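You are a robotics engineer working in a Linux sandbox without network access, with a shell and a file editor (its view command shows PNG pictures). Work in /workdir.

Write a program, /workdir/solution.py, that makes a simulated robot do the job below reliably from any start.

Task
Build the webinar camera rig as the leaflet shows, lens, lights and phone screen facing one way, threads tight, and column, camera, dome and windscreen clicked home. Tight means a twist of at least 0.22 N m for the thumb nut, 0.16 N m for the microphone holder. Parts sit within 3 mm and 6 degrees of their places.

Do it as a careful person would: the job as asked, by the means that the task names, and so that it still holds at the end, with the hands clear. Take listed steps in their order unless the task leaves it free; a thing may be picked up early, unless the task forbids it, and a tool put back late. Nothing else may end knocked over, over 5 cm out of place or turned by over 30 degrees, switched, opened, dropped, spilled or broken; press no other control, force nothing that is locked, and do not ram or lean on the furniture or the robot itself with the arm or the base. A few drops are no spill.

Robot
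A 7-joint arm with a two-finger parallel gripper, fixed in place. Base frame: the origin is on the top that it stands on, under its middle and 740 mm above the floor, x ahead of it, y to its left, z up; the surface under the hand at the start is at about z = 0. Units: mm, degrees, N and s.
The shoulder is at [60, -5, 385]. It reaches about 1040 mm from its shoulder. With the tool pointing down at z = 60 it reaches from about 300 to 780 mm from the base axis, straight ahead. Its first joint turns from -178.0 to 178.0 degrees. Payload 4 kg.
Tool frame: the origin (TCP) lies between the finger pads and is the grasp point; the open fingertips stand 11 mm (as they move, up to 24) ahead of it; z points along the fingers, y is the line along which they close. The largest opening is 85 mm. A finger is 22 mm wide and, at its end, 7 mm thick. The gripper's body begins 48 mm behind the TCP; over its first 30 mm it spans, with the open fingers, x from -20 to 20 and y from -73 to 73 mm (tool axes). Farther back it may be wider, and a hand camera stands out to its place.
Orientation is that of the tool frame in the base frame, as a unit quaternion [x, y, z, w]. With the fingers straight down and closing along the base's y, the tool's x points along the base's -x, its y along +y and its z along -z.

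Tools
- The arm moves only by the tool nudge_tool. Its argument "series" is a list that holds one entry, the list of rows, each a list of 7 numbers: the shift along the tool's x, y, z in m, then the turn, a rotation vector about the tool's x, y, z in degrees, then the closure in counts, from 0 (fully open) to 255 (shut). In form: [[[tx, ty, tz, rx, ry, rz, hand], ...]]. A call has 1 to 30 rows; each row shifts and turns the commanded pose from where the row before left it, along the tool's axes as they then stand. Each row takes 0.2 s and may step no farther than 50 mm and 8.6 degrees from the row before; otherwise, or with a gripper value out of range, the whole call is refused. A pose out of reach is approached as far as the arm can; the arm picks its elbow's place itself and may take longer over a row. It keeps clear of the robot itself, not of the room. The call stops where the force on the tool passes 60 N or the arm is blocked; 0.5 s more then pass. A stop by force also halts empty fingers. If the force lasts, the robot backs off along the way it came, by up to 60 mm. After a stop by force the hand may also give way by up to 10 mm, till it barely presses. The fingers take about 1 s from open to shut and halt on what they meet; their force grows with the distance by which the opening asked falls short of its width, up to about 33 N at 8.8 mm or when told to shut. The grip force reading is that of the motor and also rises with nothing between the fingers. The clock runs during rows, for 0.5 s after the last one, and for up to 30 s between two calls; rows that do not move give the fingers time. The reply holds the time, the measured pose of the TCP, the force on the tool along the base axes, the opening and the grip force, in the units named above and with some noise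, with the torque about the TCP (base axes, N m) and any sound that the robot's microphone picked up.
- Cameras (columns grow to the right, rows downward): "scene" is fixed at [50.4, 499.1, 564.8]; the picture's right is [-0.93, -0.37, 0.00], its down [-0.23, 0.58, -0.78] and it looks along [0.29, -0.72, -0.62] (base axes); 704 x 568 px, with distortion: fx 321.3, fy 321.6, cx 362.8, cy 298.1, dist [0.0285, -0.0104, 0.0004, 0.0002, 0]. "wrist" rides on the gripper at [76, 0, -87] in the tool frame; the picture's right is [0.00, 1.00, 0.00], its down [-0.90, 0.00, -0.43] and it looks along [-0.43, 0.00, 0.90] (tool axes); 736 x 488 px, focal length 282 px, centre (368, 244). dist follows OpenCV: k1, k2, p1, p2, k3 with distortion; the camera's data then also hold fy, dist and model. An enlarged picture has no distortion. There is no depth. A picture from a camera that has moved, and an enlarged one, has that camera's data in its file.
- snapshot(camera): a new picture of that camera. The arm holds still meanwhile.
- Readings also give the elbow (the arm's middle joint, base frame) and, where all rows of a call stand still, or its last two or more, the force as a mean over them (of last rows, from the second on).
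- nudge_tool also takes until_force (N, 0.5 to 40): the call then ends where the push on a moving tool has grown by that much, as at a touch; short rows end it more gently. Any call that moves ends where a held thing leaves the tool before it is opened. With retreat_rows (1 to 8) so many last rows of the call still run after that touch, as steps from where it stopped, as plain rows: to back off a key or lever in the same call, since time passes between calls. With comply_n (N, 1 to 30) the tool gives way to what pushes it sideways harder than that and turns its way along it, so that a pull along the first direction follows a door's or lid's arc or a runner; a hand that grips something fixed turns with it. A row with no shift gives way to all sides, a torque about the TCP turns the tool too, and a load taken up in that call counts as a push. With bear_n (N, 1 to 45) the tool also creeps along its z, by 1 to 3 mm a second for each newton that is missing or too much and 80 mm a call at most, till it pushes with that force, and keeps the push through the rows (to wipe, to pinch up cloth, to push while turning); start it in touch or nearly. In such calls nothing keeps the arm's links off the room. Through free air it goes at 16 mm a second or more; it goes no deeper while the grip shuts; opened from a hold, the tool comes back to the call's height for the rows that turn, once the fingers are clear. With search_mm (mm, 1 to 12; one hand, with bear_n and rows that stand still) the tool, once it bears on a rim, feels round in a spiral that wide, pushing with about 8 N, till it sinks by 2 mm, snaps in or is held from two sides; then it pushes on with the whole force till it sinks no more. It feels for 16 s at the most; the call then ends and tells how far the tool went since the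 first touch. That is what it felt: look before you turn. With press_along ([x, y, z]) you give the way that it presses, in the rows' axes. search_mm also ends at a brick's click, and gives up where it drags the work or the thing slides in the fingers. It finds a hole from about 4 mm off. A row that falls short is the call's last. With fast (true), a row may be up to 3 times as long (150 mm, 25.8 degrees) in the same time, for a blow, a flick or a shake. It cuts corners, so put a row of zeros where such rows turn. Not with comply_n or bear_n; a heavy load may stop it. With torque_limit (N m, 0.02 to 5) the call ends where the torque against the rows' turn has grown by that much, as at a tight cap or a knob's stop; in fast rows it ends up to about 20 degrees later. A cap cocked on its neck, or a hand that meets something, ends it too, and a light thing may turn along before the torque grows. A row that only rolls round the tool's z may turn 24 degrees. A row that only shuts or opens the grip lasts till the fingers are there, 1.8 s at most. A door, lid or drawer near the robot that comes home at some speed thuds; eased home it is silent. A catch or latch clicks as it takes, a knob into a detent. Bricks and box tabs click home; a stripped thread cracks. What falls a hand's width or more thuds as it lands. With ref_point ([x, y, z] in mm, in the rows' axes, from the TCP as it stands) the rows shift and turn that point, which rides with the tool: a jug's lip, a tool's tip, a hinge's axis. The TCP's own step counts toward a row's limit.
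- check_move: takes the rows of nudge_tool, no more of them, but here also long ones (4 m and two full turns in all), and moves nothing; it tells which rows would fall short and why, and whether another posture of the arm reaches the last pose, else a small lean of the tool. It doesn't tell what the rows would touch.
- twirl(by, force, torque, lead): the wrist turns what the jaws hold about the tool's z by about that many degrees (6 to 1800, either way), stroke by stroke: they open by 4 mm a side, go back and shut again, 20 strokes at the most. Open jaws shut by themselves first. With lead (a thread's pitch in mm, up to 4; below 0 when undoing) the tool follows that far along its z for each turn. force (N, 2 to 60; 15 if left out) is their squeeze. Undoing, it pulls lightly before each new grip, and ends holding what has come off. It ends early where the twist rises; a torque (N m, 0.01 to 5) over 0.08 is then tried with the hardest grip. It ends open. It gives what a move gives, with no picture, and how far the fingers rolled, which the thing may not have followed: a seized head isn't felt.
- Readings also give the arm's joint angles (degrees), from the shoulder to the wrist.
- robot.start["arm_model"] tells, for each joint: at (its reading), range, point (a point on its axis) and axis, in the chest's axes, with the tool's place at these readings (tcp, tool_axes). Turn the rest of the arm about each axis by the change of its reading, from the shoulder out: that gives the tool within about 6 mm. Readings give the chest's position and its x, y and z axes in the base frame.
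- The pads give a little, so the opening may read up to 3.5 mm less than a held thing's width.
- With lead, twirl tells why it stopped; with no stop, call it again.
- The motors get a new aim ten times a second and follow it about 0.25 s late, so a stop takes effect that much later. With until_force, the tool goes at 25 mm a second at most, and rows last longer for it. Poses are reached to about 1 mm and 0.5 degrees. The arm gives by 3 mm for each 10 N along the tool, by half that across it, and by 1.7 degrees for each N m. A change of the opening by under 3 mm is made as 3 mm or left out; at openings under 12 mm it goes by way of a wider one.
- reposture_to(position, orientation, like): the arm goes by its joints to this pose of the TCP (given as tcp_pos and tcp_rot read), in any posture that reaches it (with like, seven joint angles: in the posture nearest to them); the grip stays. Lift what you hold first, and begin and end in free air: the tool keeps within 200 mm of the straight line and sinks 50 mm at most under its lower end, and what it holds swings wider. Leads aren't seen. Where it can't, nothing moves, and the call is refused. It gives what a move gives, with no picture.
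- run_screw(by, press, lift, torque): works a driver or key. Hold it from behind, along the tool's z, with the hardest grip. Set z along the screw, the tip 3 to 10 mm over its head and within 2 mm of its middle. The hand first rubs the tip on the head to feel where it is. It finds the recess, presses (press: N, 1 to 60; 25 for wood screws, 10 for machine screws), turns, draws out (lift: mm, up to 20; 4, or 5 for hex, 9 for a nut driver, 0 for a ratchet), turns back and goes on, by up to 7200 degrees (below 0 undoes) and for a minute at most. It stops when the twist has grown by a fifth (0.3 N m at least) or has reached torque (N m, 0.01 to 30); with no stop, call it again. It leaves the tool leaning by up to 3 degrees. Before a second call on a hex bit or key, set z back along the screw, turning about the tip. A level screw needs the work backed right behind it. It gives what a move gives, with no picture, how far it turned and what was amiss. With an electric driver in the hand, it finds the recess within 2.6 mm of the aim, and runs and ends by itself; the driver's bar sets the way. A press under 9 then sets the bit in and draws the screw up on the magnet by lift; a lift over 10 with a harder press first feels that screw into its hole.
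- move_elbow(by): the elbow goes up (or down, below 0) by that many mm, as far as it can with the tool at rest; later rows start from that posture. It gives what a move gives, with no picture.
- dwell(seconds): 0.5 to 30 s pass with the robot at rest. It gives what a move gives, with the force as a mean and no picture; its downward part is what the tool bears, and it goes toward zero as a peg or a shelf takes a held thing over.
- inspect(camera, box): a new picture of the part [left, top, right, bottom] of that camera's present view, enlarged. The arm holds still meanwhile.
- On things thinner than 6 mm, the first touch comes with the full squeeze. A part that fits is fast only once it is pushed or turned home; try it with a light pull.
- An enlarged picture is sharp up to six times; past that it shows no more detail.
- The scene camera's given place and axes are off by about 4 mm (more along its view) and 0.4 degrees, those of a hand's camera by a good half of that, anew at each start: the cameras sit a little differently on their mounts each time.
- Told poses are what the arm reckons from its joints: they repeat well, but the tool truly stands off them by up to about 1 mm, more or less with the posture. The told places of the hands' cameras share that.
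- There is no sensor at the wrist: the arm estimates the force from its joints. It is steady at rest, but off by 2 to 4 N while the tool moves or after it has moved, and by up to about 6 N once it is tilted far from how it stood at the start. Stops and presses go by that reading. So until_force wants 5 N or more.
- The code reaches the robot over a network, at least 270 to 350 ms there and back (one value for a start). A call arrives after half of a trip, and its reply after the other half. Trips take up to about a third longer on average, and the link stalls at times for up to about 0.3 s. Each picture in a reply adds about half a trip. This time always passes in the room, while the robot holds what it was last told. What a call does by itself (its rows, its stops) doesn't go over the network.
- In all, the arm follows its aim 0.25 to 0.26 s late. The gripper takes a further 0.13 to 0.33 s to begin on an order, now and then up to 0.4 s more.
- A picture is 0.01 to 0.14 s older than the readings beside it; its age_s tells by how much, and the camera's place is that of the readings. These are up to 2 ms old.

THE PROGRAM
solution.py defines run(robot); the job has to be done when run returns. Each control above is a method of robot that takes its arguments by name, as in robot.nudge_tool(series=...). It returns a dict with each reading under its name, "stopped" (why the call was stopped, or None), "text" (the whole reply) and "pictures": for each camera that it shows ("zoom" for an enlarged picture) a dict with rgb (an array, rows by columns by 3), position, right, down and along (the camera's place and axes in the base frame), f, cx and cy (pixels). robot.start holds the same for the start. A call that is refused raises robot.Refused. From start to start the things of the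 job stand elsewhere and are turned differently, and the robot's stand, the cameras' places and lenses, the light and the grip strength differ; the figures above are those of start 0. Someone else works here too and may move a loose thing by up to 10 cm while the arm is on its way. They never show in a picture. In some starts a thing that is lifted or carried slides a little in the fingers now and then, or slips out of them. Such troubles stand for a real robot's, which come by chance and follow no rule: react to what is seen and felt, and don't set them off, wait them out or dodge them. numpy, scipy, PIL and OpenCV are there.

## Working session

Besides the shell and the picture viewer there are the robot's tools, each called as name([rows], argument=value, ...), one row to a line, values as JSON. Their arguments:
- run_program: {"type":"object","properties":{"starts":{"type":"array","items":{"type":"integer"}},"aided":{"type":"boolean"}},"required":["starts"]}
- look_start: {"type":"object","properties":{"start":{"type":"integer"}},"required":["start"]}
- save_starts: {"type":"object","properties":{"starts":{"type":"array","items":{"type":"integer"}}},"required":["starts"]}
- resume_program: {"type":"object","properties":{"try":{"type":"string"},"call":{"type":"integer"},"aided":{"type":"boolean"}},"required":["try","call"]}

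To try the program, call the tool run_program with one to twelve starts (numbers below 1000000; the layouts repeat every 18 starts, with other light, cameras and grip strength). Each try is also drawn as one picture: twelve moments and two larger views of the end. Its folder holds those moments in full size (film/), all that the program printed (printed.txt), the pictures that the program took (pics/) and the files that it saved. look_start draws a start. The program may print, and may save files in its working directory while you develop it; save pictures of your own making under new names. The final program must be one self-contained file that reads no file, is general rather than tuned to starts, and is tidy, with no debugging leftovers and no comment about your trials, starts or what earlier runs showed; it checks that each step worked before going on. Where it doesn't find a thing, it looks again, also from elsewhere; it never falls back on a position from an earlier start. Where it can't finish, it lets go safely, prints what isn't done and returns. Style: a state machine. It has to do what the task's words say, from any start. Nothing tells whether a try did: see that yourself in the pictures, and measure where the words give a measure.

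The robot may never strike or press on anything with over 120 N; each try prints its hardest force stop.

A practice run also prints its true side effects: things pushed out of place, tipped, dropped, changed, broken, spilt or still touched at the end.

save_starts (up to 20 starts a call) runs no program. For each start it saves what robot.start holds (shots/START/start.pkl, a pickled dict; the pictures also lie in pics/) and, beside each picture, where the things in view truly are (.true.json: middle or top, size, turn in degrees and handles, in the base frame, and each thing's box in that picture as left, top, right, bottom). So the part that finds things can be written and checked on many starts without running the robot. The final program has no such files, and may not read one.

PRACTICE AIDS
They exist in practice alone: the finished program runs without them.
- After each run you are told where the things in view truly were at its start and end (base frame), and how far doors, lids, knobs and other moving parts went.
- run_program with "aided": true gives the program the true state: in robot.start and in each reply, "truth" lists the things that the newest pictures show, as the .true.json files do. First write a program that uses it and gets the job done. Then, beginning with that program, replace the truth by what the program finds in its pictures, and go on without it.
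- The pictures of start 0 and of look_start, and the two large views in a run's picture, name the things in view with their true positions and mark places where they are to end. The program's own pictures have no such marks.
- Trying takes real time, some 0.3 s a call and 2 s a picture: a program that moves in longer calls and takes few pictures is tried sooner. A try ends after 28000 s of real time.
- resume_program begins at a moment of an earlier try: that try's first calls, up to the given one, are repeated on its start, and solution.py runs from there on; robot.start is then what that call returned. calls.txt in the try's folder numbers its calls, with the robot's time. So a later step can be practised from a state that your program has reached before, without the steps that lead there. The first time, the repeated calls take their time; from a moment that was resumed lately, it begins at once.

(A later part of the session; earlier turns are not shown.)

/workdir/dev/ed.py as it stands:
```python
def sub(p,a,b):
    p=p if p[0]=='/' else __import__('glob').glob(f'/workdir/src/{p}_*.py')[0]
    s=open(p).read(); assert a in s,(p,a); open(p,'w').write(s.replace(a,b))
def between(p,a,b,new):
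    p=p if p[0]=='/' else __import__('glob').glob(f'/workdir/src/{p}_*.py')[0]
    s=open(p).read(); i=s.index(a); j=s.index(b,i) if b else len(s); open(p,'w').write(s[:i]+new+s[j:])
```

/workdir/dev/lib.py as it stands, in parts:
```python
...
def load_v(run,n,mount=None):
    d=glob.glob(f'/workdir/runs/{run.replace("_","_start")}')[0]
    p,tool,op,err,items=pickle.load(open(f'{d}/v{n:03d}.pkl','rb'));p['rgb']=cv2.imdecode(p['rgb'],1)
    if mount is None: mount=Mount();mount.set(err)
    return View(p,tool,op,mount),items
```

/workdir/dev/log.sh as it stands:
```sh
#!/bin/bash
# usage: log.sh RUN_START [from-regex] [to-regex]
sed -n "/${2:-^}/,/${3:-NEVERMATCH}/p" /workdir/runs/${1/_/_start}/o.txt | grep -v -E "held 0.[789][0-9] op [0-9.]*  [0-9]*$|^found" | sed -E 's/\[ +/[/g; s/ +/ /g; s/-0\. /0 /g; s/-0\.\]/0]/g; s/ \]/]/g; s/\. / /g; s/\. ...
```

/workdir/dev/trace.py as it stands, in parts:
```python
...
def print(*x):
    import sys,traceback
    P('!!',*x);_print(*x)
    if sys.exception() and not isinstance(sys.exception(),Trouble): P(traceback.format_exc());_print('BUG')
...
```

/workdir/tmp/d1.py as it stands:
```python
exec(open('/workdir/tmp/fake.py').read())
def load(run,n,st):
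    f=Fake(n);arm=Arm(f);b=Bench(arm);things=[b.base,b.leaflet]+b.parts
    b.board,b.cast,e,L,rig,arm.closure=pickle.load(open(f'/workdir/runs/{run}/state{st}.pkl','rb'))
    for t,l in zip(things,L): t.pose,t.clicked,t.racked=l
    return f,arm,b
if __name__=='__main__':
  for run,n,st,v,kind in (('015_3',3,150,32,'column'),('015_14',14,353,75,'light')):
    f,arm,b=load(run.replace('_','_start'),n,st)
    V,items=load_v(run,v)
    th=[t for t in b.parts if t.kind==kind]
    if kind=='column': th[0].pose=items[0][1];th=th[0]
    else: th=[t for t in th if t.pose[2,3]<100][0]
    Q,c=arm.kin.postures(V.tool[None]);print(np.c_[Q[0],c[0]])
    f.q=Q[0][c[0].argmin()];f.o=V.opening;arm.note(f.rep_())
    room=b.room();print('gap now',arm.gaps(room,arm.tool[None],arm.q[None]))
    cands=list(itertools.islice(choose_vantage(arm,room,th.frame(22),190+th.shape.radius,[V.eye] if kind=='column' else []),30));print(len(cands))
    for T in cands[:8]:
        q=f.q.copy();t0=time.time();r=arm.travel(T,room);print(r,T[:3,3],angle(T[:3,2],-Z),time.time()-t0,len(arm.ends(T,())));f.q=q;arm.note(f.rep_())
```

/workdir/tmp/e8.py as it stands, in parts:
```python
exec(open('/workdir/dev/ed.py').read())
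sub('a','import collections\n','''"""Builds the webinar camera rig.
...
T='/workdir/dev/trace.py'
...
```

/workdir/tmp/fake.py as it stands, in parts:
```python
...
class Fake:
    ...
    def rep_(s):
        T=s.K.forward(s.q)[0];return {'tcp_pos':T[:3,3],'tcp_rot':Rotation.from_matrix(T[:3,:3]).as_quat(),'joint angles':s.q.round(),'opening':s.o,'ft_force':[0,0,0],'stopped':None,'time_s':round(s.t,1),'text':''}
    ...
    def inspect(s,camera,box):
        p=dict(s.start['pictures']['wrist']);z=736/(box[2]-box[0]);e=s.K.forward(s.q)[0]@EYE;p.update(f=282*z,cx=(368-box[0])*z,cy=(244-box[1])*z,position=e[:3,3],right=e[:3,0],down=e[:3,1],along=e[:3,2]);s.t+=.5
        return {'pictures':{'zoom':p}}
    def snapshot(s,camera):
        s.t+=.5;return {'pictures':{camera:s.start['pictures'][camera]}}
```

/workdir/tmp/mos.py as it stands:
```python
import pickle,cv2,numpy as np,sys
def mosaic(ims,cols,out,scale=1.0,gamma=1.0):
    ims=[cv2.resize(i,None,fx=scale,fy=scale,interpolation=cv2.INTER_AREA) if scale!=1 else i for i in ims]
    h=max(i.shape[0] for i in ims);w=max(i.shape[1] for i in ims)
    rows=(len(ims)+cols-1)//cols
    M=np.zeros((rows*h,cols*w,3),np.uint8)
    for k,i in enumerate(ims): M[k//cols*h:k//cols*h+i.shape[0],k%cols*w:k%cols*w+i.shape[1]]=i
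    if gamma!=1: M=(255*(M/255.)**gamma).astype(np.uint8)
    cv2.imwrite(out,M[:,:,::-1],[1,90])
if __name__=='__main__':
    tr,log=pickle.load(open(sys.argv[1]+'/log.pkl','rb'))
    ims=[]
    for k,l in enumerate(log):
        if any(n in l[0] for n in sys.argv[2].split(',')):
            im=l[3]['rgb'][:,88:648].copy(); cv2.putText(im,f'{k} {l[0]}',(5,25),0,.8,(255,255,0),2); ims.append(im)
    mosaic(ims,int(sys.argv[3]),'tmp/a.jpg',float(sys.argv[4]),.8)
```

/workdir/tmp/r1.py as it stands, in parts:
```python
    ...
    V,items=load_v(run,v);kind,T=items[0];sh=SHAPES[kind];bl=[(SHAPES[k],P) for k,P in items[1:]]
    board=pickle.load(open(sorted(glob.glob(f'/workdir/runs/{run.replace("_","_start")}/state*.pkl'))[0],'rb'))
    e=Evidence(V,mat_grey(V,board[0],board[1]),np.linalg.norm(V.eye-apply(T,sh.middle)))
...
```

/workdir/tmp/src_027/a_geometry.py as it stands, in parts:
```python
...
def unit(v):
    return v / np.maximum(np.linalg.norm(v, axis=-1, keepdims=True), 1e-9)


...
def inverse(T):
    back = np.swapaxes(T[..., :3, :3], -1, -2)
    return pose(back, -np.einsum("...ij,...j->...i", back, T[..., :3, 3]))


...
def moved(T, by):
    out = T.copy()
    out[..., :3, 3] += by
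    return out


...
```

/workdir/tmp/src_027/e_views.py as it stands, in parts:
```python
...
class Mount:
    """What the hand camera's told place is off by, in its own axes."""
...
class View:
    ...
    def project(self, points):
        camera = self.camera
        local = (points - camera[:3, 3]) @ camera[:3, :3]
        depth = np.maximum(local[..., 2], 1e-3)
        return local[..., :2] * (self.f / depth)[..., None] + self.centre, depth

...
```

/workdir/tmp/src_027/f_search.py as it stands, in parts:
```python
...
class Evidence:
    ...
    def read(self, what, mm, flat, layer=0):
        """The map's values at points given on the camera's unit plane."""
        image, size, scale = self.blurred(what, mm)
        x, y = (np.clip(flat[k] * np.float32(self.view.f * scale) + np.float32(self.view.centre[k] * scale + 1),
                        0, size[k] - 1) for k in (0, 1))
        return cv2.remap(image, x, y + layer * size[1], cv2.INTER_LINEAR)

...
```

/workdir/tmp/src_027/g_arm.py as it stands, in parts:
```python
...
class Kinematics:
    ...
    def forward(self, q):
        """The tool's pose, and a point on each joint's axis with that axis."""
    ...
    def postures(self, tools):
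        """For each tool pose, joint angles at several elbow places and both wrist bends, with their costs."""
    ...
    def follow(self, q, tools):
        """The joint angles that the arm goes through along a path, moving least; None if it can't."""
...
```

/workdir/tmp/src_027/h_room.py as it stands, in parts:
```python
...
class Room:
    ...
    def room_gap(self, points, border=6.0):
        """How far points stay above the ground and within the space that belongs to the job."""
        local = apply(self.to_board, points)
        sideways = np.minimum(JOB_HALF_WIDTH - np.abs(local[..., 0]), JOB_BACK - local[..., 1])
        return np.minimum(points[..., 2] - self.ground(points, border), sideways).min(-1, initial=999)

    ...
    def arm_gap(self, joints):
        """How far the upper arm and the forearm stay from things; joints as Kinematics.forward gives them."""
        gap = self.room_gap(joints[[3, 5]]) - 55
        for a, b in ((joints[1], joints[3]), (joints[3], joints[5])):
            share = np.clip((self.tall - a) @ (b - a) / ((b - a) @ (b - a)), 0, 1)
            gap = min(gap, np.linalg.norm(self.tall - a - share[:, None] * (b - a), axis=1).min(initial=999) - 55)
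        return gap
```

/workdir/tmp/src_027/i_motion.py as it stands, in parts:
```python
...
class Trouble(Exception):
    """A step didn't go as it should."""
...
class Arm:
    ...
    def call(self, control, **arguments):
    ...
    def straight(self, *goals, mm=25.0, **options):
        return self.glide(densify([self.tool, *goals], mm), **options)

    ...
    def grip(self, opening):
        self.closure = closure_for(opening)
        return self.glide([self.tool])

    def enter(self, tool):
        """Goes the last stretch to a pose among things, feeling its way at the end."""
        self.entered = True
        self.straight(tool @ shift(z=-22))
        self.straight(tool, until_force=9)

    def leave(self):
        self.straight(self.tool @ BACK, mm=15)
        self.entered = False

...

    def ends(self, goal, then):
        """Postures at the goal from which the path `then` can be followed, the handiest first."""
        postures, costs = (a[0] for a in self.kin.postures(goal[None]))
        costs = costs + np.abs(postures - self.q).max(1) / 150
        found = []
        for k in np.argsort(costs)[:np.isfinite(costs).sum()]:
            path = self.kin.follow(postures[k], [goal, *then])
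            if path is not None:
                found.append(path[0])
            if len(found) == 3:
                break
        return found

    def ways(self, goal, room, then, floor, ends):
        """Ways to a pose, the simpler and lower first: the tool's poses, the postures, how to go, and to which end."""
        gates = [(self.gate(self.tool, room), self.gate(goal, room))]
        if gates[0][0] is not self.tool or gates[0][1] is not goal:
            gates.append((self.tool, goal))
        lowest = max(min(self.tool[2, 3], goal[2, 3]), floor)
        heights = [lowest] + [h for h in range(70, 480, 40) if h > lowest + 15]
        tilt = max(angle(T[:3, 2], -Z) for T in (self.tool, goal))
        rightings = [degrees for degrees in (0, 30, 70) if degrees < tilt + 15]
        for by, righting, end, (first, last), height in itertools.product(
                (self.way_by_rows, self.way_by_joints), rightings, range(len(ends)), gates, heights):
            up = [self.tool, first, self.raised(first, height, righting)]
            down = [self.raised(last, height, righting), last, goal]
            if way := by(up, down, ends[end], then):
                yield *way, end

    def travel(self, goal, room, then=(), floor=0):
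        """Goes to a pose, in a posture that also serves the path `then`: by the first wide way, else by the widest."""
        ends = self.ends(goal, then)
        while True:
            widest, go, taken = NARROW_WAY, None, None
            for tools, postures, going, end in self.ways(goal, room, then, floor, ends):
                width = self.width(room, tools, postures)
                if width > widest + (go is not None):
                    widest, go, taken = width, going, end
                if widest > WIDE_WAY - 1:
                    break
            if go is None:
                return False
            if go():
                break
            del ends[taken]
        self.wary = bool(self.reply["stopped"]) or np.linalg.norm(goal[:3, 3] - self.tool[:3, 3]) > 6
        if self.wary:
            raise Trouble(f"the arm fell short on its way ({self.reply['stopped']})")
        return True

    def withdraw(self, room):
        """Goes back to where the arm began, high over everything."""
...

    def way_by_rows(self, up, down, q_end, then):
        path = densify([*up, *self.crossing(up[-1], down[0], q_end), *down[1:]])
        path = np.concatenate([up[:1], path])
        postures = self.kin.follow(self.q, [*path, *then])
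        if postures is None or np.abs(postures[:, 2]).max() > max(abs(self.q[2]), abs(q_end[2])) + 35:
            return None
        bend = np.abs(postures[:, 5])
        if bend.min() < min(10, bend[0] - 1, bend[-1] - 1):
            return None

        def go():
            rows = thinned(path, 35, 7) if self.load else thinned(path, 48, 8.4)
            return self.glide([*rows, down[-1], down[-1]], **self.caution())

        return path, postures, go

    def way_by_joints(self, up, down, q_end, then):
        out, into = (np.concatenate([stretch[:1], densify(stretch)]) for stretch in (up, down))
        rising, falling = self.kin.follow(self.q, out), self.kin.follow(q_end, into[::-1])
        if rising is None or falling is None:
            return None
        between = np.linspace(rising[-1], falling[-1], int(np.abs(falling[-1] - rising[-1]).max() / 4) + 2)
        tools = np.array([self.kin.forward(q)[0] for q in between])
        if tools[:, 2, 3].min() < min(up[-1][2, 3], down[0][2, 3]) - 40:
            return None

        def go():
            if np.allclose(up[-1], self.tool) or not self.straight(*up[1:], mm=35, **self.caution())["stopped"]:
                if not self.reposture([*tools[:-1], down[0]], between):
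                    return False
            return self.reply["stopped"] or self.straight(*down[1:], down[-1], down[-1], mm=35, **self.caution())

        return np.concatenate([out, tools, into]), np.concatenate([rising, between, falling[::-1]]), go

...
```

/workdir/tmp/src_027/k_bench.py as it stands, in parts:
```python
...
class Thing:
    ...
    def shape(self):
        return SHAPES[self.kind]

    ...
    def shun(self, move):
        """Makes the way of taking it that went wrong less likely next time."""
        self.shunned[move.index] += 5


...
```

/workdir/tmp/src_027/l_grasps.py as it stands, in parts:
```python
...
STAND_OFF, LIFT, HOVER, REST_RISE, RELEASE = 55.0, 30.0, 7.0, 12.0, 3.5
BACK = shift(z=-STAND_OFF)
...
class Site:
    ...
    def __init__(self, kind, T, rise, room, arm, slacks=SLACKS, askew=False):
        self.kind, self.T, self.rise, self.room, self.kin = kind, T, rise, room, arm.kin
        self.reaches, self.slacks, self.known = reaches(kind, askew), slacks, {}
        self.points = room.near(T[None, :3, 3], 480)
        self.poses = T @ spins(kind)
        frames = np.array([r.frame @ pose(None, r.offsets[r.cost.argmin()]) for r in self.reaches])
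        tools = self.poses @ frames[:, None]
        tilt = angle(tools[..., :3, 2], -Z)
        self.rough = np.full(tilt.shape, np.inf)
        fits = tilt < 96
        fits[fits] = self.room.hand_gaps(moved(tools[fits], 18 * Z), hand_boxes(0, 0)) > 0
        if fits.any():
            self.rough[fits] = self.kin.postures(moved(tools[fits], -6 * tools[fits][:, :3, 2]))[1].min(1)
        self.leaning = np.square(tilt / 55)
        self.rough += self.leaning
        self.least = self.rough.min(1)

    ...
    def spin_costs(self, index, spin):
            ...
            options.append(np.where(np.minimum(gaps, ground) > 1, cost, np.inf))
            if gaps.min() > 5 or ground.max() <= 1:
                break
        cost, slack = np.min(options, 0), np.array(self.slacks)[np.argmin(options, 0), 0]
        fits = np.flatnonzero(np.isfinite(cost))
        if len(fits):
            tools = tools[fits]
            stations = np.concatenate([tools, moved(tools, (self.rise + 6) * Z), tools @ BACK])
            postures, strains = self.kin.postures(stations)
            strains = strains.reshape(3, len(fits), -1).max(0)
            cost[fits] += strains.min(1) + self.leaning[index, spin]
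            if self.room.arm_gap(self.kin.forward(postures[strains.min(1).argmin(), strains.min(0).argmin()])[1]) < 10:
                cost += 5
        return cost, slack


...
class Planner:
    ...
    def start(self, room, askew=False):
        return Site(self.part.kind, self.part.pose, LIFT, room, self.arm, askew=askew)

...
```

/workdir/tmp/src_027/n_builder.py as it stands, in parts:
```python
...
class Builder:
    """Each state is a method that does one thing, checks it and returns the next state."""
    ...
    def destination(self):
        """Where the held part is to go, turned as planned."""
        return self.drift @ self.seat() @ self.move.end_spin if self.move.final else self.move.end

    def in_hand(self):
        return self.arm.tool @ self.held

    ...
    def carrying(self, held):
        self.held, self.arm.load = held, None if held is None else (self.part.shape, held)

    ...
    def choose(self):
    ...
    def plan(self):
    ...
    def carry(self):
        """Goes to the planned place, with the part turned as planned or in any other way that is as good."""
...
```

```bash
cd /workdir && W=170 dev/log.sh 027_69 "== windscreen" | head -70
```

```text
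== windscreen call 547 base [0 0 0][0 0 0] t 1328.50 cpu 241 real 2068
 examine windscreen 0.73 [-448 -143 17] tilt 88 [-0.3 -0.1 -0.3][4.3 0.4 -0.2] [117 118]
 plan haul 7.23 tilt 52>47 w 42.0 slack 7.0 at [14.4 0.8 10.9] [121.9 -130.8 25.5] cpu 248
!! windscreen: no clear way to the part
 plan haul 7.23 tilt 52>47 w 42.0 slack 7.0 at [14.4 0.8 10.9] [121.9 -130.8 25.5] cpu 253
 confirm True 0.75 [-0.1 -1 -0.1][0.4 0.1 -0.2] 119
 held 0.37 op 17.20 120
 held 0.35 op 17.20 121
 #568 [5] t=1394 h=-0.4 F=[1.2 0.5 -0.2] row 8: TOUCH 
 examine windscreen 0.79 [110 -114 25] tilt 90 [-8.7 -10 -0.3][-3.9 4.3 14.3] [122 123]
 plan final 6.19 tilt 60>30 w 36.0 slack 7.0 at [12.3 0 25.1] cpu 261
 confirm True 0.75 [0.1 0.1 -0.1][0.9 -0.3 0] 124
 #579 [] t=1419 z=57.5 F=[-1.9 0.9 2.2] the forearm leant on something up to 29 N
 #580 [9] t=1421 z=55.2 F=[-0.9 0.9 2.9] row 2: the arm was blocked (forearm on something outside) the forearm leant on something up to 65 N | hardest press of base trunk
!! windscreen: the hand met something on its way in
 #581 [] t=1423 z=55.4 F=[-1.0 0.6 3.0] the forearm leant on something up to 5 N | hardest press of base trunk or arm so far: 64 N 
 #582 [] t=1424 z=83.4 F=[-1.5 2.0 2.7] the forearm leant on something up to 5 N | hardest press of base trunk or arm so far: 64 N 
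 #583 [] t=1427 z=149.9 F=[0.5 -0.2 1.2] hardest press of base trunk or arm so far: 64 N 
 #585 [] t=1430 z=149.7 F=[2.7 0.0 -0.8] hardest press of base trunk or arm so far: 64 N 
 examine windscreen 0.81 [109 -115 26] tilt 90 [0.7 -0.1 1.2][-5.6 1.1 0.1] [125 126]
 plan final 6.71 tilt 60>30 w 36.0 slack 7.0 at [-13.3 0 21.6] cpu 267
 #588 [] t=1438 z=149.5 F=[2.7 0.0 -0.8] hardest press of base trunk or arm so far: 64 N 
 #589 [] t=1445 z=66.4 F=[-1.9 1.3 2.4] hardest press of base trunk or arm so far: 64 N 
 confirm True 0.86 [0.1 0.2 -0.2][1.3 -0.1 0.1] 127
 #591 [] t=1447 z=49.8 F=[-1.2 1.9 2.5] hardest press of base trunk or arm so far: 64 N 
 #592 [9] t=1448 z=41.9 F=[-0.6 1.0 1.1] the forearm leant on something up to 11 N | hardest press of base trunk or arm so far: 64 N 
!! windscreen: the hand met something on its way in
 #593 [] t=1450 z=41.5 F=[-0.7 0.7 1.6] the forearm leant on something up to 11 N | hardest press of base trunk or arm so far: 64 N 
 #594 [] t=1452 z=66.6 F=[-1.3 0.5 2.1] the forearm leant on something up to 9 N | hardest press of base trunk or arm so far: 64 N 
 #595 [] t=1454 z=151.5 F=[0.9 1.3 0.3] hardest press of base trunk or arm so far: 64 N 
 #597 [] t=1457 z=157.9 F=[2.3 0.0 -1.3] hardest press of base trunk or arm so far: 64 N 
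 examine windscreen 0.84 [109 -115 26] tilt 90 [-0.1 -0.3 -0.1][0.2 -0.2 -0.2] [128 129]
 plan rest 3.42 tilt 46>45 w 36.0 slack 7.0 at [-14.3 0 28.3] [104 -120 7.5] cpu 280
 #600 [] t=1472 z=157.7 F=[2.4 0.1 -1.3] hardest press of base trunk or arm so far: 64 N 
 #601 [] t=1478 z=79.1 F=[-0.5 1.2 0.9] hardest press of base trunk or arm so far: 64 N 
 confirm True 0.86 [-0.2 0.1 0.4][0.6 0.1 0.4] 130
 #603 [] t=1480 z=55.6 F=[-0.4 1.0 1.9] hardest press of base trunk or arm so far: 64 N 
 #604 [9] t=1482 z=40.4 F=[-0.8 -0.1 2.1] hardest press of base trunk or arm so far: 64 N 
 #605 [] t=1483 z=41.3 F=[0.1 1.0 3.7] hardest press of base trunk or arm so far: 64 N 
 #606 [14] t=1485 h=48.0 F=[-0.9 0.5 1.2] hardest press of base trunk or arm so far: 64 N 
 held 0.66 op 17.20 131
 #608 [] t=1494 h=366.9 F=[-1.1 1.1 1.5] hardest press of base trunk or arm so far: 64 N 
 #609 [] t=1500 h=17.8 F=[-1.2 1.3 1.0] hardest press of base trunk or arm so far: 64 N 
 held 0.61 op 17.20 132
 #611 [] t=1501 h=11.6 F=[-0.1 0.9 2.2] hardest press of base trunk or arm so far: 64 N 
 #612 [] t=1502 h=13.0 F=[-1.0 0.6 2.3] hardest press of base trunk or arm so far: 64 N 
 #613 [] t=1504 h=11.8 F=[-0.4 1.2 2.4] hardest press of base trunk or arm so far: 64 N 
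 #614 [5] t=1506 h=-0.2 F=[-1.2 0.9 3.4] row 8: TOUCH hardest press of base trunk or arm so far: 64 N 
 #615 [] t=1507 h=-0.1 F=[-1.2 0.8 3.2] hardest press of base trunk or arm so far: 64 N 
 #616 [] t=1509 z=37.2 F=[-1.0 0.9 2.8] hardest press of base trunk or arm so far: 64 N 
 #617 [] t=1511 z=76.8 F=[-0.3 0.8 1.3] hardest press of base trunk or arm so far: 64 N 
 #618 [] t=1514 z=152.9 F=[-0.3 0.3 0.0] hardest press of base trunk or arm so far: 64 N 
 #620 [] t=1517 z=156.9 F=[2.6 0.4 -1.4] hardest press of base trunk or arm so far: 64 N 
 examine windscreen 0.82 [105 -121 29] tilt 0 [-0.2 0.5 0.9][0.6 -0.2 -7.6] [133 134]
 plan final 1.32 tilt 0>0 w 36.0 slack 7.0 at [0 0 25.9] cpu 288
 #623 [] t=1524 z=156.7 F=[2.6 0.3 -1.4] hardest press of base trunk or arm so far: 64 N 
 #624 [] t=1528 z=90.2 F=[0.5 0.1 -0.1] hardest press of base trunk or arm so far: 64 N 
 confirm True 0.86 [0.1 0 0.1][0.1 -0.1 0.1] 135
 #626 [] t=1529 z=56.8 F=[0.6 1.2 1.1] hardest press of base trunk or arm so far: 64 N 
 #627 [9] t=1531 z=34.0 F=[1.3 0.6 0.9] hardest press of base trunk or arm so far: 64 N 
 #628 [] t=1533 z=35.5 F=[0.6 -0.4 3.0] hardest press of base trunk or arm so far: 64 N 
 #629 [14] t=1535 h=-65.2 F=[-0.6 0.9 -0.2] hardest press of base trunk or arm so far: 64 N 
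 held 0.67 op 16.40 136
 #631 [] t=1543 h=101.3 F=[-0.9 1.8 -0.1] hardest press of base trunk or arm so far: 64 N 
 #632 [] t=1546 h=39.3 F=[2.0 1.2 -0.1] hardest press of base trunk or arm so far: 64 N 
 held 0.64 op 16.40 137
 #635 [] t=1548 h=29.2 F=[1.2 1.4 0.6] hardest press of base trunk or arm so far: 64 N 
 #636 [] t=1550 h=29.4 F=[1.2 1.3 0.4] hardest press of base trunk or arm so far: 64 N 
 #637 [] t=1551 h=28.1 F=[-0.2 0.3 0.6] hardest press of base trunk or arm so far: 64 N 
 aligned: seat moved [0.4 0 0] off [0.3 -0.4 28.1][-0.1 0.5 0]
```

```bash
cd /workdir && ls runs/027_start69 | grep -v "^v[0-9]" | head -40; sed -n 575,582p runs/027_start69/calls.txt | cut -c1-300; ls runs/027_start69/film; grep -i "lean\|press" runs/027_start69/printed.txt | head; grep -l "leant" runs/0*/o.txt; cat dev/resume.txt
```

```text
calls.txt
film
film.png
o.txt
pics
printed.txt
solution.py
state107.pkl
state131.pkl
state154.pkl
state198.pkl
state250.pkl
state285.pkl
state30.pkl
state334.pkl
state388.pkl
state413.pkl
state438.pkl
state484.pkl
state522.pkl
state547.pkl
state71.pkl
survey.pkl
575 1404.8 s snapshot
576 1411.0 s nudge_tool
577 1417.4 s nudge_tool
578 1417.7 s inspect
579 1419.2 s nudge_tool
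580 1421.2 s nudge_tool
581 1422.7 s nudge_tool
582 1424.3 s nudge_tool
00_0s.png
01_40s.png
02_96s.png
03_256s.png
04_353s.png
05_591s.png
06_775s.png
07_1048s.png
08_1184s.png
09_1354s.png
10_1459s.png
11_1684s.png
runs/014_start14/o.txt
runs/019_start42/o.txt
runs/024_start53/o.txt
runs/025_start58/o.txt
runs/027_start66/o.txt
runs/027_start69/o.txtcat: dev/resume.txt: No such file or directory
```

```bash
cd /workdir && cp solution.py tmp/solution_027_trace.py && cat > solution.py <<'E'
import pickle
def run(robot):
    print({k:v for k,v in robot.start.items() if k in('joint angles','elbow','tcp_pos','tcp_rot','text')})
    r=robot.snapshot(camera='scene')
    z=robot.inspect(camera='scene',box=[150,100,550,420])
    pickle.dump((dict(robot.start),r,z),open('p.pkl','wb'))
    raise SystemExit
E
grep -n "leant" runs/014_start14/o.txt runs/019_start42/o.txt runs/024_start53/o.txt runs/025_start58/o.txt runs/027_start66/o.txt | cut -c1-220
```

```text
runs/014_start14/o.txt:108:   #355 nudge_[] t=786 z=362.2 F=[-0.1, 4.3, 0.3] row 17: the arm was blocked (forearm on something outside) the forearm leant on something, up to 71 N | hardest press of base, trunk or arm so 
runs/014_start14/o.txt:111:   #356 nudge_[] t=788 z=410.0 F=[1.1, -0.9, -0.1]  the forearm leant on something, up to 22 N | hardest press of base, trunk or arm so far: 66 N | stops so far: 1
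runs/019_start42/o.txt:136:   #360 nudge_[32] t=771 h=-39.2 F=[0.4, -2.9, 31.9]  the forearm leant on something, up to 18 N
runs/019_start42/o.txt:137:   #361 nudge_[] t=772 h=-38.4 F=[2.8, -1.2, 24.9]  the forearm leant on something, up to 18 N
runs/019_start42/o.txt:139:   #362 nudge_[] t=774 z=82.2 F=[0.1, 1.0, -1.9]  the forearm leant on something, up to 7 N
runs/019_start42/o.txt:140:   #363 nudge_[] t=776 z=93.9 F=[-0.5, 2.7, -3.3]  the forearm leant on something, up to 5 N
runs/024_start53/o.txt:28:   #122 nudge_[7] t=342 h=0.2 F=[0.9, 0.7, -2.9] row 13: TOUCH the forearm leant on something, up to 5 N
runs/025_start58/o.txt:210:   #622 nudge_[] t=1377 z=87.2 F=[-1.2, -1.5, -0.6]  the upper arm leant on something, up to 43 N | hardest press of base, trunk or arm so far: 43 N
runs/025_start58/o.txt:213:   #625 nudge_[] t=1384 z=86.4 F=[-0.4, -1.0, -0.4]  the upper arm leant on something, up to 45 N | hardest press of base, trunk or arm so far: 45 N
runs/025_start58/o.txt:214:   #626 nudge_[] t=1390 z=83.1 F=[1.2, -1.2, 0.4]  the upper arm leant on something, up to 28 N | hardest press of base, trunk or arm so far: 45 N
runs/027_start66/o.txt:96:   #306 repost[] t=838 z=82.2 F=[-0.4, -1.3, 0.6] the arm was blocked (upper arm on something outside) the upper arm leant on something, up to 64 N | hardest press of base, trunk or arm so far: 
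runs/027_start66/o.txt:102:   #311 nudge_[] t=874 z=66.7 F=[0.5, -0.3, -0.3] row 2: the arm was blocked (upper arm on something outside) the upper arm leant on something, up to 70 N | hardest press of base, trunk or arm 
runs/027_start66/o.txt:103:   #312 nudge_[9] t=877 z=46.7 F=[0.3, -0.7, 1.7] row 2: the arm was blocked (upper arm on something outside) the upper arm leant on something, up to 81 N | hardest press of base, trunk or arm 
runs/027_start66/o.txt:112:   #321 nudge_[] t=925 z=89.5 F=[-0.6, -1.6, 1.0] row 21: the arm was blocked (upper arm on something outside) the upper arm leant on something, up to 71 N | hardest press of base, trunk or arm
runs/027_start66/o.txt:116:   #324 nudge_[14] t=959 z=87.7 F=[-1.2, -0.8, 2.0] row 4: the arm was blocked (upper arm on something outside) the upper arm leant on something, up to 64 N | hardest press of base, trunk or ar
runs/027_start66/o.txt:120:   #327 nudge_[14] t=993 z=85.4 F=[-0.8, -1.3, 1.0] row 2: the arm was blocked (upper arm on something outside) the upper arm leant on something, up to 68 N | hardest press of base, trunk or ar
runs/027_start66/o.txt:124:   #330 nudge_[14] t=1027 z=83.6 F=[-0.5, -1.5, 2.2]  the upper arm leant on something, up to 45 N | hardest press of base, trunk or arm so far: 79 N | stops so far: 6
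runs/027_start66/o.txt:127:   #332 nudge_[] t=1058 z=83.6 F=[-0.2, -1.4, 2.2]  the upper arm leant on something, up to 46 N | hardest press of base, trunk or arm so far: 79 N | stops so far: 6
runs/027_start66/o.txt:128:   #333 nudge_[14] t=1060 z=84.2 F=[0.1, -2.3, 1.3] row 2: the arm was blocked (upper arm on something outside) the upper arm leant on something, up to 66 N | hardest press of base, trunk or ar
runs/027_start66/o.txt:134:   #338 nudge_[] t=1096 z=64.0 F=[-0.2, 0.1, 0.9] row 2: the arm was blocked (upper arm on something outside) the upper arm leant on something, up to 71 N | hardest press of base, trunk or arm 
runs/027_start66/o.txt:135:   #339 nudge_[9] t=1099 z=40.1 F=[-0.7, -1.1, 1.8] row 2: the arm was blocked (upper arm on something outside) the upper arm leant on something, up to 74 N | hardest press of base, trunk or ar
runs/027_start66/o.txt:139:   #342 nudge_[] t=1106 z=112.3 F=[0.3, -1.7, 1.1] row 4: the arm was blocked (upper arm on something outside) the upper arm leant on something, up to 77 N | hardest press of base, trunk or arm
```

resume_program(try="027_start69", call=580)

```text
start 69: the program ran to its end; ended at 1422 s after 2 calls; force stops 0; side effects: rig diffuser0 is still touched; picture: runs/028_start69/film.png
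truly, at the start (base frame, mm): crossbar middle [390.0, 507.0, 29.0], turned 180.0 degrees; thick washer middle [580.0, 510.0, 19.0], turned 180.0 degrees; video light middle [173.0, 456.0, 33.0], turned 111.0 degrees; diffuser middle [180.0, 515.0, 41.0], turned 180.0 degrees; video light middle [86.0, 367.0, 20.0], turned -80.0 degrees; diffuser middle [70.0, 515.0, 41.0], turned 180.0 degrees; pencil microphone middle [814.0, 424.0, 44.0], turned -121.0 degrees; phone cradle middle [200.0, 597.0, 12.0], turned 172.0 degrees; pink phone middle [70.0, 310.0, 75.0], turned 180.0 degrees; square column middle [565.0, 334.0, 23.0], turned 81.0 degrees; thumb nut middle [578.0, 255.0, 17.0], turned 87.0 degrees; small camera middle [770.0, 333.0, 36.0], turned -21.0 degrees; signal dome middle [597.0, 437.0, 17.0], turned 179.0 degrees; microphone holder middle [668.0, 375.0, 28.0], turned -35.0 degrees; foam windscreen middle [837.0, 537.0, 18.0], turned -92.0 degrees; rig parts board middle [390.0, 395.0, 15.0], turned 180.0 degrees
truly, at the end (base frame, mm): crossbar middle [391.0, 334.0, 149.0], turned 180.0 degrees; thick washer middle [390.0, 304.0, 153.0], turned -29.0 degrees; video light middle [504.0, 301.0, 179.0], turned 180.0 degrees; diffuser middle [503.0, 304.0, 199.0], turned 0.0 degrees; video light middle [276.0, 304.0, 178.0], turned 180.0 degrees; diffuser middle [275.0, 308.0, 197.0], turned 0.0 degrees; pencil microphone middle [476.0, 390.0, 84.0], turned 120.0 degrees; phone cradle middle [310.0, 390.0, 32.0], turned 0.0 degrees; pink phone middle [310.0, 391.0, 91.0], turned -180.0 degrees; square column middle [390.0, 305.0, 90.0], turned 180.0 degrees; thumb nut middle [390.0, 305.0, 164.0], turned -18.0 degrees; small camera middle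 [391.0, 370.0, 169.0], turned -180.0 degrees; signal dome middle [391.0, 362.0, 202.0], turned 166.0 degrees; microphone holder middle [475.0, 390.0, 44.0], turned -5.0 degrees; foam windscreen middle [280.0, 511.0, 26.0], turned -107.0 degrees; rig parts board middle [390.0, 395.0, 15.0], turned 180.0 degrees
{'text': "time_s: 1421.2\ntcp_pos: [296.4, 516.3, 55.2]\ntcp_rot: [0.143, 0.859, 0.042, -0.491]\nft_force: [-0.9, 0.9, 2.9]\ntorque: [-0.22, -0.38, 0.08]\nopening: 50.0\ngripper_force: 0.1\njoint angles: [26.0, 103.1, -80.5, 39.7, 33.3, 88.9, 103.7]\nelbow: [434.1, 170.0, 296.0]\njoints allow a turn about the tool's z of: [300.0, -80.0]\nthe forearm leant on something, up to 65 N\nchest position: [-0.1, -0.1, 384.7]\nchest axes: [[1.0, 0.0, 0.0], [0.0, 1.0, 0.0], [0.0, 0.0, 1.0]]\nhardest press of base, trunk or arm so far: 64 N\nstops so far: 1\nstopped in row 2: the arm was blocked (forearm on something outside); the commanded pose is now the measured one", 'tcp_pos': [296.4, 516.3, 55.2], 'tcp_rot': [0.143, 0.859, 0.042, -0.491], 'joint angles': [26.0, 103.1, -80.5, 39.7, 33.3, 88.9, 103.7], 'elbow': [434.1, 170.0, 296.0]}
```

```bash
cd /workdir && cp tmp/solution_027_trace.py solution.py && cat dev/lib.py | head -30; cat > tmp/y2.py <<'E'
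__name__='x';exec(open('/workdir/tmp/d1.py').read())
st,r,z=pickle.load(open('/workdir/runs/028_start69/p.pkl','rb'))
f,arm,b=load('027_start69',15,547)
q=np.array(st['joint angles']);T,J,A=arm.kin.forward(q);print(T[:3,3],J.round(),arm.kin.upper,arm.kin.fore,arm.kin.hand)
room=b.room();print(room.arm_gap(J))
for a,c in ((J[1],J[3]),(J[3],J[5])):
    share=np.clip((room.fixed-a)@(c-a)/((c-a)@(c-a)),0,1);d=np.linalg.norm(room.fixed-a-share[:,None]*(c-a),axis=1);k=d.argmin();print(d[k],share[k],room.fixed[k],room.fixed[k]-a-share[k]*(c-a),A[3],A[5])
p=z['pictures']['zoom'];V=View(p,None,0,Mount());im=np.ascontiguousarray(p['rgb'][:,:,::-1])
for a,c in ((J[1],J[3]),(J[3],J[5])):
    side=unit(np.cross(c-a,V.eye-a))
    for s in (-55,0,55):
        u=V.project(np.array([a,c])+s*side)[0].astype(int);cv2.line(im,tuple(u[0]),tuple(u[1]),(0,255,0),1)
cv2.imwrite('/workdir/tmp/a.jpg',np.hstack([im,r['pictures']['scene']['rgb'][:,:,::-1][:im.shape[0]] if r['pictures']['scene']['rgb'].shape[0]>=im.shape[0] else im]))
E
OMP_NUM_THREADS=1 timeout 100 python3 tmp/y2.py
```

```text
import glob,sys,pickle,json,time
sys.path.insert(0,'/workdir/tmp')
from mos import mosaic
for _f in sorted(glob.glob('/workdir/src/[a-y]_*.py')): exec(compile(open(_f).read(),_f,'exec'))
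np.set_printoptions(precision=2,suppress=True,linewidth=170)
def overlay(view,items,crop=None,gamma=.7,size=None):
    im=(255*(view.rgb/255.)**gamma).astype(np.uint8).copy(); k=1;o=np.zeros(2)
    if crop is not None:
        sh,T=items[0]; uv=view.project(apply(T,sh.edge))[0]; c=(uv.max(0)+uv.min(0))/2; r=max(10,min(400,(uv.max(0)-uv.min(0)).max()/2*crop))
        k=size/(2*r);o=c-r; im=cv2.warpAffine(im,np.array([[k,0,-o[0]*k],[0,k,-o[1]*k]]),(size,size),flags=cv2.INTER_CUBIC)
    for sh,T in items:
        idx=edges_in_view(sh,T,view,most=3000)
        for u in (view.project(apply(T,sh.edge[idx]))[0]-o)*k: cv2.circle(im,(int(u[0]*16),int(u[1]*16)),14,(0,255,0),-1,cv2.LINE_AA,4)
    return im
def dims_fit(items,mount,iters=(3,2,1.5,1.2,1,.8,.7,.6,.6),cal=True,free=True):
    """items: list of [name,T,views,prior]; fits poses, mount and the faces of the shapes"""
    def params(sh):
        out=[]
        for k,p in enumerate(sh.pieces):
            out+= [(k,a,s) for a in range(3) for s in (0,1)] if isinstance(p,Box) else [(k,a,i) for i in range(len(p.radii)) for a in 'rz']
        return out
    def basis(sh,pts):
        P=params(sh);D=np.zeros((len(pts),len(P),3))
        for j,(k,a,s) in enumerate(P):
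            p=sh.pieces[k]
            if isinstance(p,Box):
                on=np.all((pts>p.low-1e-6)&(pts<p.high+1e-6),1)&(((np.abs(pts-p.low)<1e-6)|(np.abs(pts-p.high)<1e-6)).sum(1)>=2)
                D[on&(np.abs(pts[:,a]-(p.low,p.high)[s][a])<1e-6),j,a]=1
            else:
                q=apply(inverse(p.place),pts);r=np.hypot(q[:,0],q[:,1]);on=np.abs(r-np.interp(q[:,2],p.heights,p.radii))<1e-4
[296.22 516.33  55.62] [[ 60.   0. 257.]
 [ 62.  -5. 385.]
 [249.  79. 337.]
 [434. 171. 296.]
 [514. 357. 244.]
 [553. 450. 215.]
 [414. 486. 129.]] 420.81900396280446 314.3300312671744 309.49998128937295
-30.596374585560774
104.62550520203929 0.42649477128089763 [230.43   7.65 263.53] [  9.46 -62.47 -83.4 ] [0.13 0.25 0.96] [-0.4   0.42  0.81]
24.239618370134902 0.5295737502046219 [497.84 311.88 229.69] [  0.52  -6.94 -23.22] [0.13 0.25 0.96] [-0.4   0.42  0.81]
```

View /workdir/tmp/a.jpg

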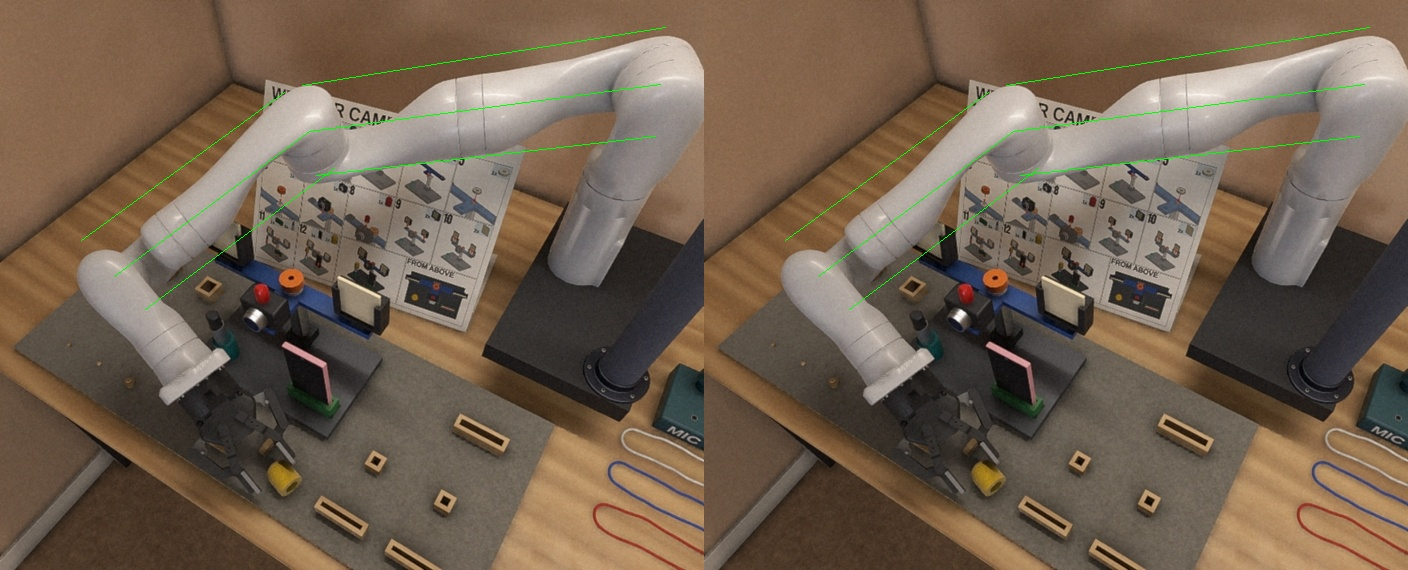

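```bash
cd /workdir && cat > tmp/e1.py <<'E'
exec(open('/workdir/dev/ed.py').read())
sub('h',"gap = self.room_gap(joints[[3, 5]]) - 55","gap = self.room_gap(joints[[3]]) - 55")
sub('i','''    def ends(self, goal, then):
''','''    def stays_clear(self, room, postures, gap=4):
        """Whether the arm's links keep off everything in all the postures."""
        return postures is not None and all(room.arm_gap(self.kin.forward(q)[1]) > gap for q in postures)

    def ends(self, goal, room, then):
''')
sub('i','''            if path is not None:
                found.append(path[0])''','''            if self.stays_clear(room, path):
                found.append(path[0])''')
sub('i',"if way := by(up, down, ends[end], then):","if way := by(up, down, ends[end], room, then):")
sub('i',"ends = self.ends(goal, then)","ends = self.ends(goal, room, then)")
sub('i',"def way_by_rows(self, up, down, q_end, then):","def way_by_rows(self, up, down, q_end, room, then):")
sub('i',"def way_by_joints(self, up, down, q_end, then):","def way_by_joints(self, up, down, q_end, room, then):")
sub('i',"        if bend.min() < min(10, bend[0] - 1, bend[-1] - 1):","        if bend.min() < min(10, bend[0] - 1, bend[-1] - 1) or not self.stays_clear(room, postures[len(path) - 1:], 8):")
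sub('i','''            raise Trouble(f"the arm fell short on its way ({self.reply['stopped']})")
''','''            raise Trouble(f"the arm fell short on its way ({self.reply['stopped']})")
        if not self.stays_clear(room, self.kin.follow(self.q, then), 0):
            self.call("move_elbow", by=120)
''')
sub('l',"self.kind, self.T, self.rise, self.room, self.kin = kind, T, rise, room, arm.kin","self.kind, self.T, self.rise, self.room, self.arm = kind, T, rise, room, arm")
sub('l',"self.rough[fits] = self.kin.postures(","self.rough[fits] = arm.kin.postures(")
between('l',"            postures, strains = self.kin.postures(stations)","        return cost, slack",'''            postures, strains = self.arm.kin.postures(stations)
            strains = strains.reshape(3, len(fits), -1).max(0)
            handiest = strains.min(1).argmin()
            for k in np.argsort(strains[handiest])[:np.isfinite(strains[handiest]).sum()]:
                if self.arm.stays_clear(self.room, postures[handiest, [k]], 10):
                    break
                strains[:, k] = np.inf
            cost[fits] += strains.min(1) + self.leaning[index, spin]
''')
E
python3 tmp/e1.py; cat tmp/fake.py tmp/p6.py; W=200 dev/log.sh 027_66 "== " | grep -n "==\|plan\|!!" | head -50
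```

```text
# dry run of motion planning with a kinematic stand-in
exec(open('/workdir/dev/lib.py').read())
class Fake:
    class Refused(Exception):pass
    def __init__(s,n):
        s.start=pickle.load(open(f'/workdir/shots/{n}/start.pkl','rb'));s.start['truth']=json.load(open(f'/workdir/shots/{n}/pics/000_scene.true.json'))['things']
        s.K=Kinematics(s.start);s.q=np.array(s.start['joint angles']);s.t=0;s.o=85;s.rep=0
    def rep_(s):
        T=s.K.forward(s.q)[0];return {'tcp_pos':T[:3,3],'tcp_rot':Rotation.from_matrix(T[:3,:3]).as_quat(),'joint angles':s.q.round(),'opening':s.o,'ft_force':[0,0,0],'stopped':None,'time_s':round(s.t,1),'text':''}
    def nudge_tool(s,series,**k):
        T=s.K.forward(s.q)[0];P=[]
        for r in series[0]:
            assert np.linalg.norm(r[:3])<=.05 and np.linalg.norm(r[3:6])<=8.6
            T=T@pose(Rotation.from_rotvec(r[3:6],degrees=True).as_matrix(),np.array(r[:3])*1000);P.append(T)
        s.q=s.K.follow(s.q,P)[-1];s.t+=.2*len(P)+.8;s.o=85*(1-r[6]/255);return s.rep_()
    def reposture_to(s,position,orientation,like):
        s.t+=np.abs(s.q-like).max()/20+.8;s.q=np.array(like);s.rep+=1;return s.rep_()
    def inspect(s,camera,box):
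        p=dict(s.start['pictures']['wrist']);z=736/(box[2]-box[0]);e=s.K.forward(s.q)[0]@EYE;p.update(f=282*z,cx=(368-box[0])*z,cy=(244-box[1])*z,position=e[:3,3],right=e[:3,0],down=e[:3,1],along=e[:3,2]);s.t+=.5
        return {'pictures':{'zoom':p}}
    def snapshot(s,camera):
        s.t+=.5;return {'pictures':{camera:s.start['pictures'][camera]}}
__name__='x';exec(open('/workdir/tmp/d1.py').read())
run,state,vn=sys.argv[1],int(sys.argv[2]),int(sys.argv[3])
f,arm,b=load(run.replace('_','_start'),4,state)
V,items=load_v(run,vn)
part=min([t for t in b.parts if t.kind=='light'],key=lambda t:t.pose[2,3]);part.pose=items[0][1]
step=STEPS[8];seat=[t for t in b.parts if t.kind=='crossbar'][0].pose@step.place
for _ in range(5):
    t0=time.time();m=Planner(arm,b,part,step,seat,[]).onward()
    print(m.final,round(m.cost,1),f"tilt {angle((m.start@m.grasp)[:3,2],-Z):.0f}>{angle((m.end@m.grasp)[:3,2],-Z):.0f} w {m.width:.1f}",apply(inverse(b.board),m.end[:3,3]).round(),m.end[2,:3].round(),(b.board[:3,:3].T@m.end[:3,2]).round(1),round(time.time()-t0))
    if m.final: break
    part.pose=m.end
1:== microphone holder call 28 base [0 0 0][0 0 0] t 37.40 cpu 65 real 236
3: plan final 1.29 tilt 15>15 w 33.4 slack 7.0 at [-0.4 0 32] cpu 69
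12:== column call 71 base [0 0 0][0 0 0] t 231.90 cpu 74 real 476
14: plan rest 5.46 tilt 34>34 w 20.0 slack 7.0 at [21 0 96.7] [70.6 107 34] cpu 79
18: plan final 3.86 tilt 41>45 w 20.0 slack 7.0 at [18.8 0 91.7] cpu 82
29:== crossbar call 134 base [0 0 0][0 0 0] t 345.40 cpu 88 real 641
30: plan final 9.49 tilt 30>30 w 30.0 slack 7.0 at [40.4 0 19.4] cpu 89
36:!! crossbar: the part sits 0.7 mm aside 0.2 mm high and 4.0 degrees askew
37: plan final 8.26 tilt 16>15 w 40.0 slack 7.0 at [0 -32.9 17.5] cpu 94
45:== washer call 193 base [0 0 0][0 0 0] t 433.20 cpu 101 real 765
46: plan final 6.80 tilt 0>0 w 28.0 slack 7.0 at [0 0 20.3] cpu 103
52:== thumb nut call 216 base [0 0 0][0 0 0] t 472.50 cpu 107 real 817
54: plan final 2.32 tilt 0>0 w 33.4 slack 7.0 at [0 0 27.5] cpu 113
64:== camera call 265 base [0 0 0][0 0 0] t 731.70 cpu 117 real 1220
66: plan final 1.24 tilt 15>15 w 58.0 slack 7.0 at [0 -1.7 35.3] cpu 120
73:== dome call 299 base [0 0 0][0 0 0] t 785.50 cpu 125 real 1304
75: plan rest 7.05 tilt 5>0 w 23.0 slack 7.0 at [11.5 14.1 11.5] [-122 -133.7 17.1] cpu 177
77:!! dome: the arm fell short on its way (the arm was blocked (upper arm on something outside); the commanded pose is now the measured one)
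78: plan rest 7.05 tilt 5>0 w 23.0 slack 7.0 at [11.5 14.1 11.5] [-122 -133.7 17.1] cpu 230
84:!! dome: the hand met something on its way in
90: plan rest 6.88 tilt 8>0 w 23.0 slack 7.0 at [-12.8 -15.4 11.5] [-106.3 -137.9 17.1] cpu 284
93:!! dome: the arm fell short on its way (stopped in row 21: the arm was blocked (upper arm on something outside); the commanded pose is now the measured one)
94: plan rest 6.88 tilt 8>0 w 23.0 slack 7.0 at [-12.8 -15.4 11.5] [-106.3 -137.9 17.1] cpu 337
97:!! dome: the arm fell short on its way (stopped in row 4: the arm was blocked (upper arm on something outside); the commanded pose is now the measured one)
98: plan rest 6.88 tilt 8>0 w 23.0 slack 7.0 at [-12.8 -15.4 11.5] [-106.3 -137.9 17.1] cpu 391
101:!! dome: the arm fell short on its way (stopped in row 2: the arm was blocked (upper arm on something outside); the commanded pose is now the measured one)
102: plan rest 6.88 tilt 8>0 w 23.0 slack 7.0 at [-12.8 -15.4 11.5] [-106.3 -137.9 17.1] cpu 445
105:!! dome: the arm fell short on its way (None)
106: plan rest 6.88 tilt 8>0 w 23.0 slack 7.0 at [-12.8 -15.4 11.5] [-106.3 -137.9 17.1] cpu 495
109:!! dome: the arm fell short on its way (stopped in row 2: the arm was blocked (upper arm on something outside); the commanded pose is now the measured one)
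110: plan rest 6.88 tilt 8>0 w 23.0 slack 7.0 at [-12.8 -15.4 11.5] [-106.3 -137.9 17.1] cpu 544
116:!! dome: the hand met something on its way in
121:!! dome: the arm fell short on its way (stopped in row 4: the arm was blocked (upper arm on something outside); the commanded pose is now the measured one)
129: plan rest 6.16 tilt 5>0 w 23.0 slack 7.0 at [12.8 -12.8 11.5] [-122 -133.7 17.1] cpu 597
148: plan final 9.00 tilt 6>90 w 17.8 slack 7.0 at [18.3 0 14.7] cpu 608
171:== left light call 403 base [0 0 0][0 0 0] t 1254.90 cpu 613 real 2255
175: plan rest 4.22 tilt 13>30 w 56.0 slack 7.0 at [28.5 -18.9 45] [-242.3 -40.3 19.8] cpu 621
194: plan final 3.57 tilt 45>45 w 74.0 slack 7.0 at [0 -11 41.9] cpu 625
215:== right light call 453 base [0 0 0][0 0 0] t 1350.90 cpu 628 real 2394
219: plan rest 3.15 tilt 1>0 w 56.0 slack 7.0 at [18.8 15.1 45] [-104.4 -77.7 20.1] cpu 634
223:!! right light: the part has moved
228: plan rest 3.52 tilt 1>0 w 56.0 slack 7.0 at [22 12 45] [-104.4 -77.7 20.1] cpu 642
247: plan final 3.28 tilt 44>45 w 74.0 slack 7.0 at [0 11 41.9] cpu 646
295:!! Not done: right light left diffuser right diffuser cradle microphone phone windscreen
```

```bash
cd /workdir && cat > tmp/y3.py <<'E'
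# dry run: plan, travel, take, carry, for stored states
__name__='x';exec(open('/workdir/tmp/d1.py').read())
import os
def mv(s,by): s.elb=getattr(s,'elb',0)+1;return s.rep_()
Fake.move_elbow=mv
def builder(run,st):
    n=int(run.split('_')[1])%18
    f=Fake(n);B=Builder(f);b=B.bench;things=[b.base,b.leaflet]+b.parts
    b.board,b.cast,e,L,rig,B.arm.closure=pickle.load(open(f'/workdir/runs/{run.replace("_","_start")}/state{st}.pkl','rb'))
    for t,l in zip(things,L): t.pose,t.clicked,t.racked=l
    B.rig={k:things[i] for k,i in rig.items()};b.follow_leaflet=lambda:None
    return f,B
def dry(run,st,T=None):
    f,B=builder(run,st);arm=B.arm;B.choose();out=[]
    if B.step is None or B.part.pose is None: return
    if T is not None: B.part.pose=T
    gap=lambda:round(B.bench.room(B.part).arm_gap(arm.kin.forward(arm.q)[1]))
    for k in range(5):
        t0=time.process_time()
        try:
            r=B.plan()
            if r!=B.reach: out.append(r.__name__);break
            m,part=B.move,B.part;tool=m.start@m.grasp
            out.append(f"{'final' if m.final else 'haul' if m.askew else 'rest'} {m.cost:.1f} {time.process_time()-t0:.0f}s")
            arm.grip(m.width+2*m.slack)
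            if not arm.travel(tool@BACK,B.bench.room(),[tool,moved(tool,LIFT*Z)]): out.append('NOWAY');part.shun(m);continue
            arm.enter(tool);out.append(gap());arm.grip(m.width);B.carrying(inverse(m.grasp));part.pose=None
            arm.straight(moved(arm.tool,LIFT*Z));B.carry();arm.straight(B.destination()@m.grasp);out.append(gap())
            part.pose=B.in_hand();B.carrying(None);arm.leave()
            if m.final or B.clearing: break
        except Trouble as e: out.append('!!'+str(e));break
    print(run,st,B.step.name,out,'ELBOW'*getattr(f,'elb',0),flush=True)
if sys.argv[1]=='a':
    dry('027_66',299);dry('027_69',547,load_v('027_69',122)[1][0][1])
else:
    for run in sys.argv[1:]:
        for st in sorted(int(p.split('state')[-1][:-4]) for p in glob.glob(f'/workdir/runs/{run.replace("_","_start")}/state*.pkl')): dry(run,st)
E
OMP_NUM_THREADS=1 timeout 500 python3 tmp/y3.py a & OMP_NUM_THREADS=1 timeout 500 python3 tmp/y3.py 025_58; wait
```

```text
025_58 29 microphone holder ['final 1.3 3s', 177, 175] 
025_58 70 column ['final 8.8 1s', 142, 123] 
025_58 106 crossbar ['final 9.5 1s', 154, 169] 
025_58 129 washer ['final 6.9 3s', 177, 174] 
025_58 152 thumb nut ['final 3.9 10s', 177, 174] 
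025_58 197 camera ['final 3.1 1s', 135, 175] 
025_58 229 dome ['final 8.7 10s', 152, 56] 
025_58 263 left light ['final 1.6 0s', 154, 176] 
025_58 402 right light ['rest 3.5 3s', 96, 131, 'final 3.3 1s', 177, 88] 
025_58 450 left diffuser ['final 4.1 1s', 154, 176] 
025_58 483 right diffuser ['final 6.0 0s', 134, 176] 
025_58 507 cradle ['rest 2.9 3s', 122, 176, 'final 3.5 1s', 177, 164] 
025_58 559 microphone ['final 2.1 6s', 177, 177] 
025_58 591 phone ['final 14.4 2s', 144, 176] 
025_58 619 windscreen ['final 2.2 4s', 177, 176] 
027_66 299 dome ['rest 8.6 51s', 'NOWAY', 'rest 8.6 51s', 'NOWAY', 'rest 8.6 46s', 136, 137, 'final 8.0 9s', 159, 137] 
027_69 547 windscreen ['final 6.2 4s', 16, 115] 
```

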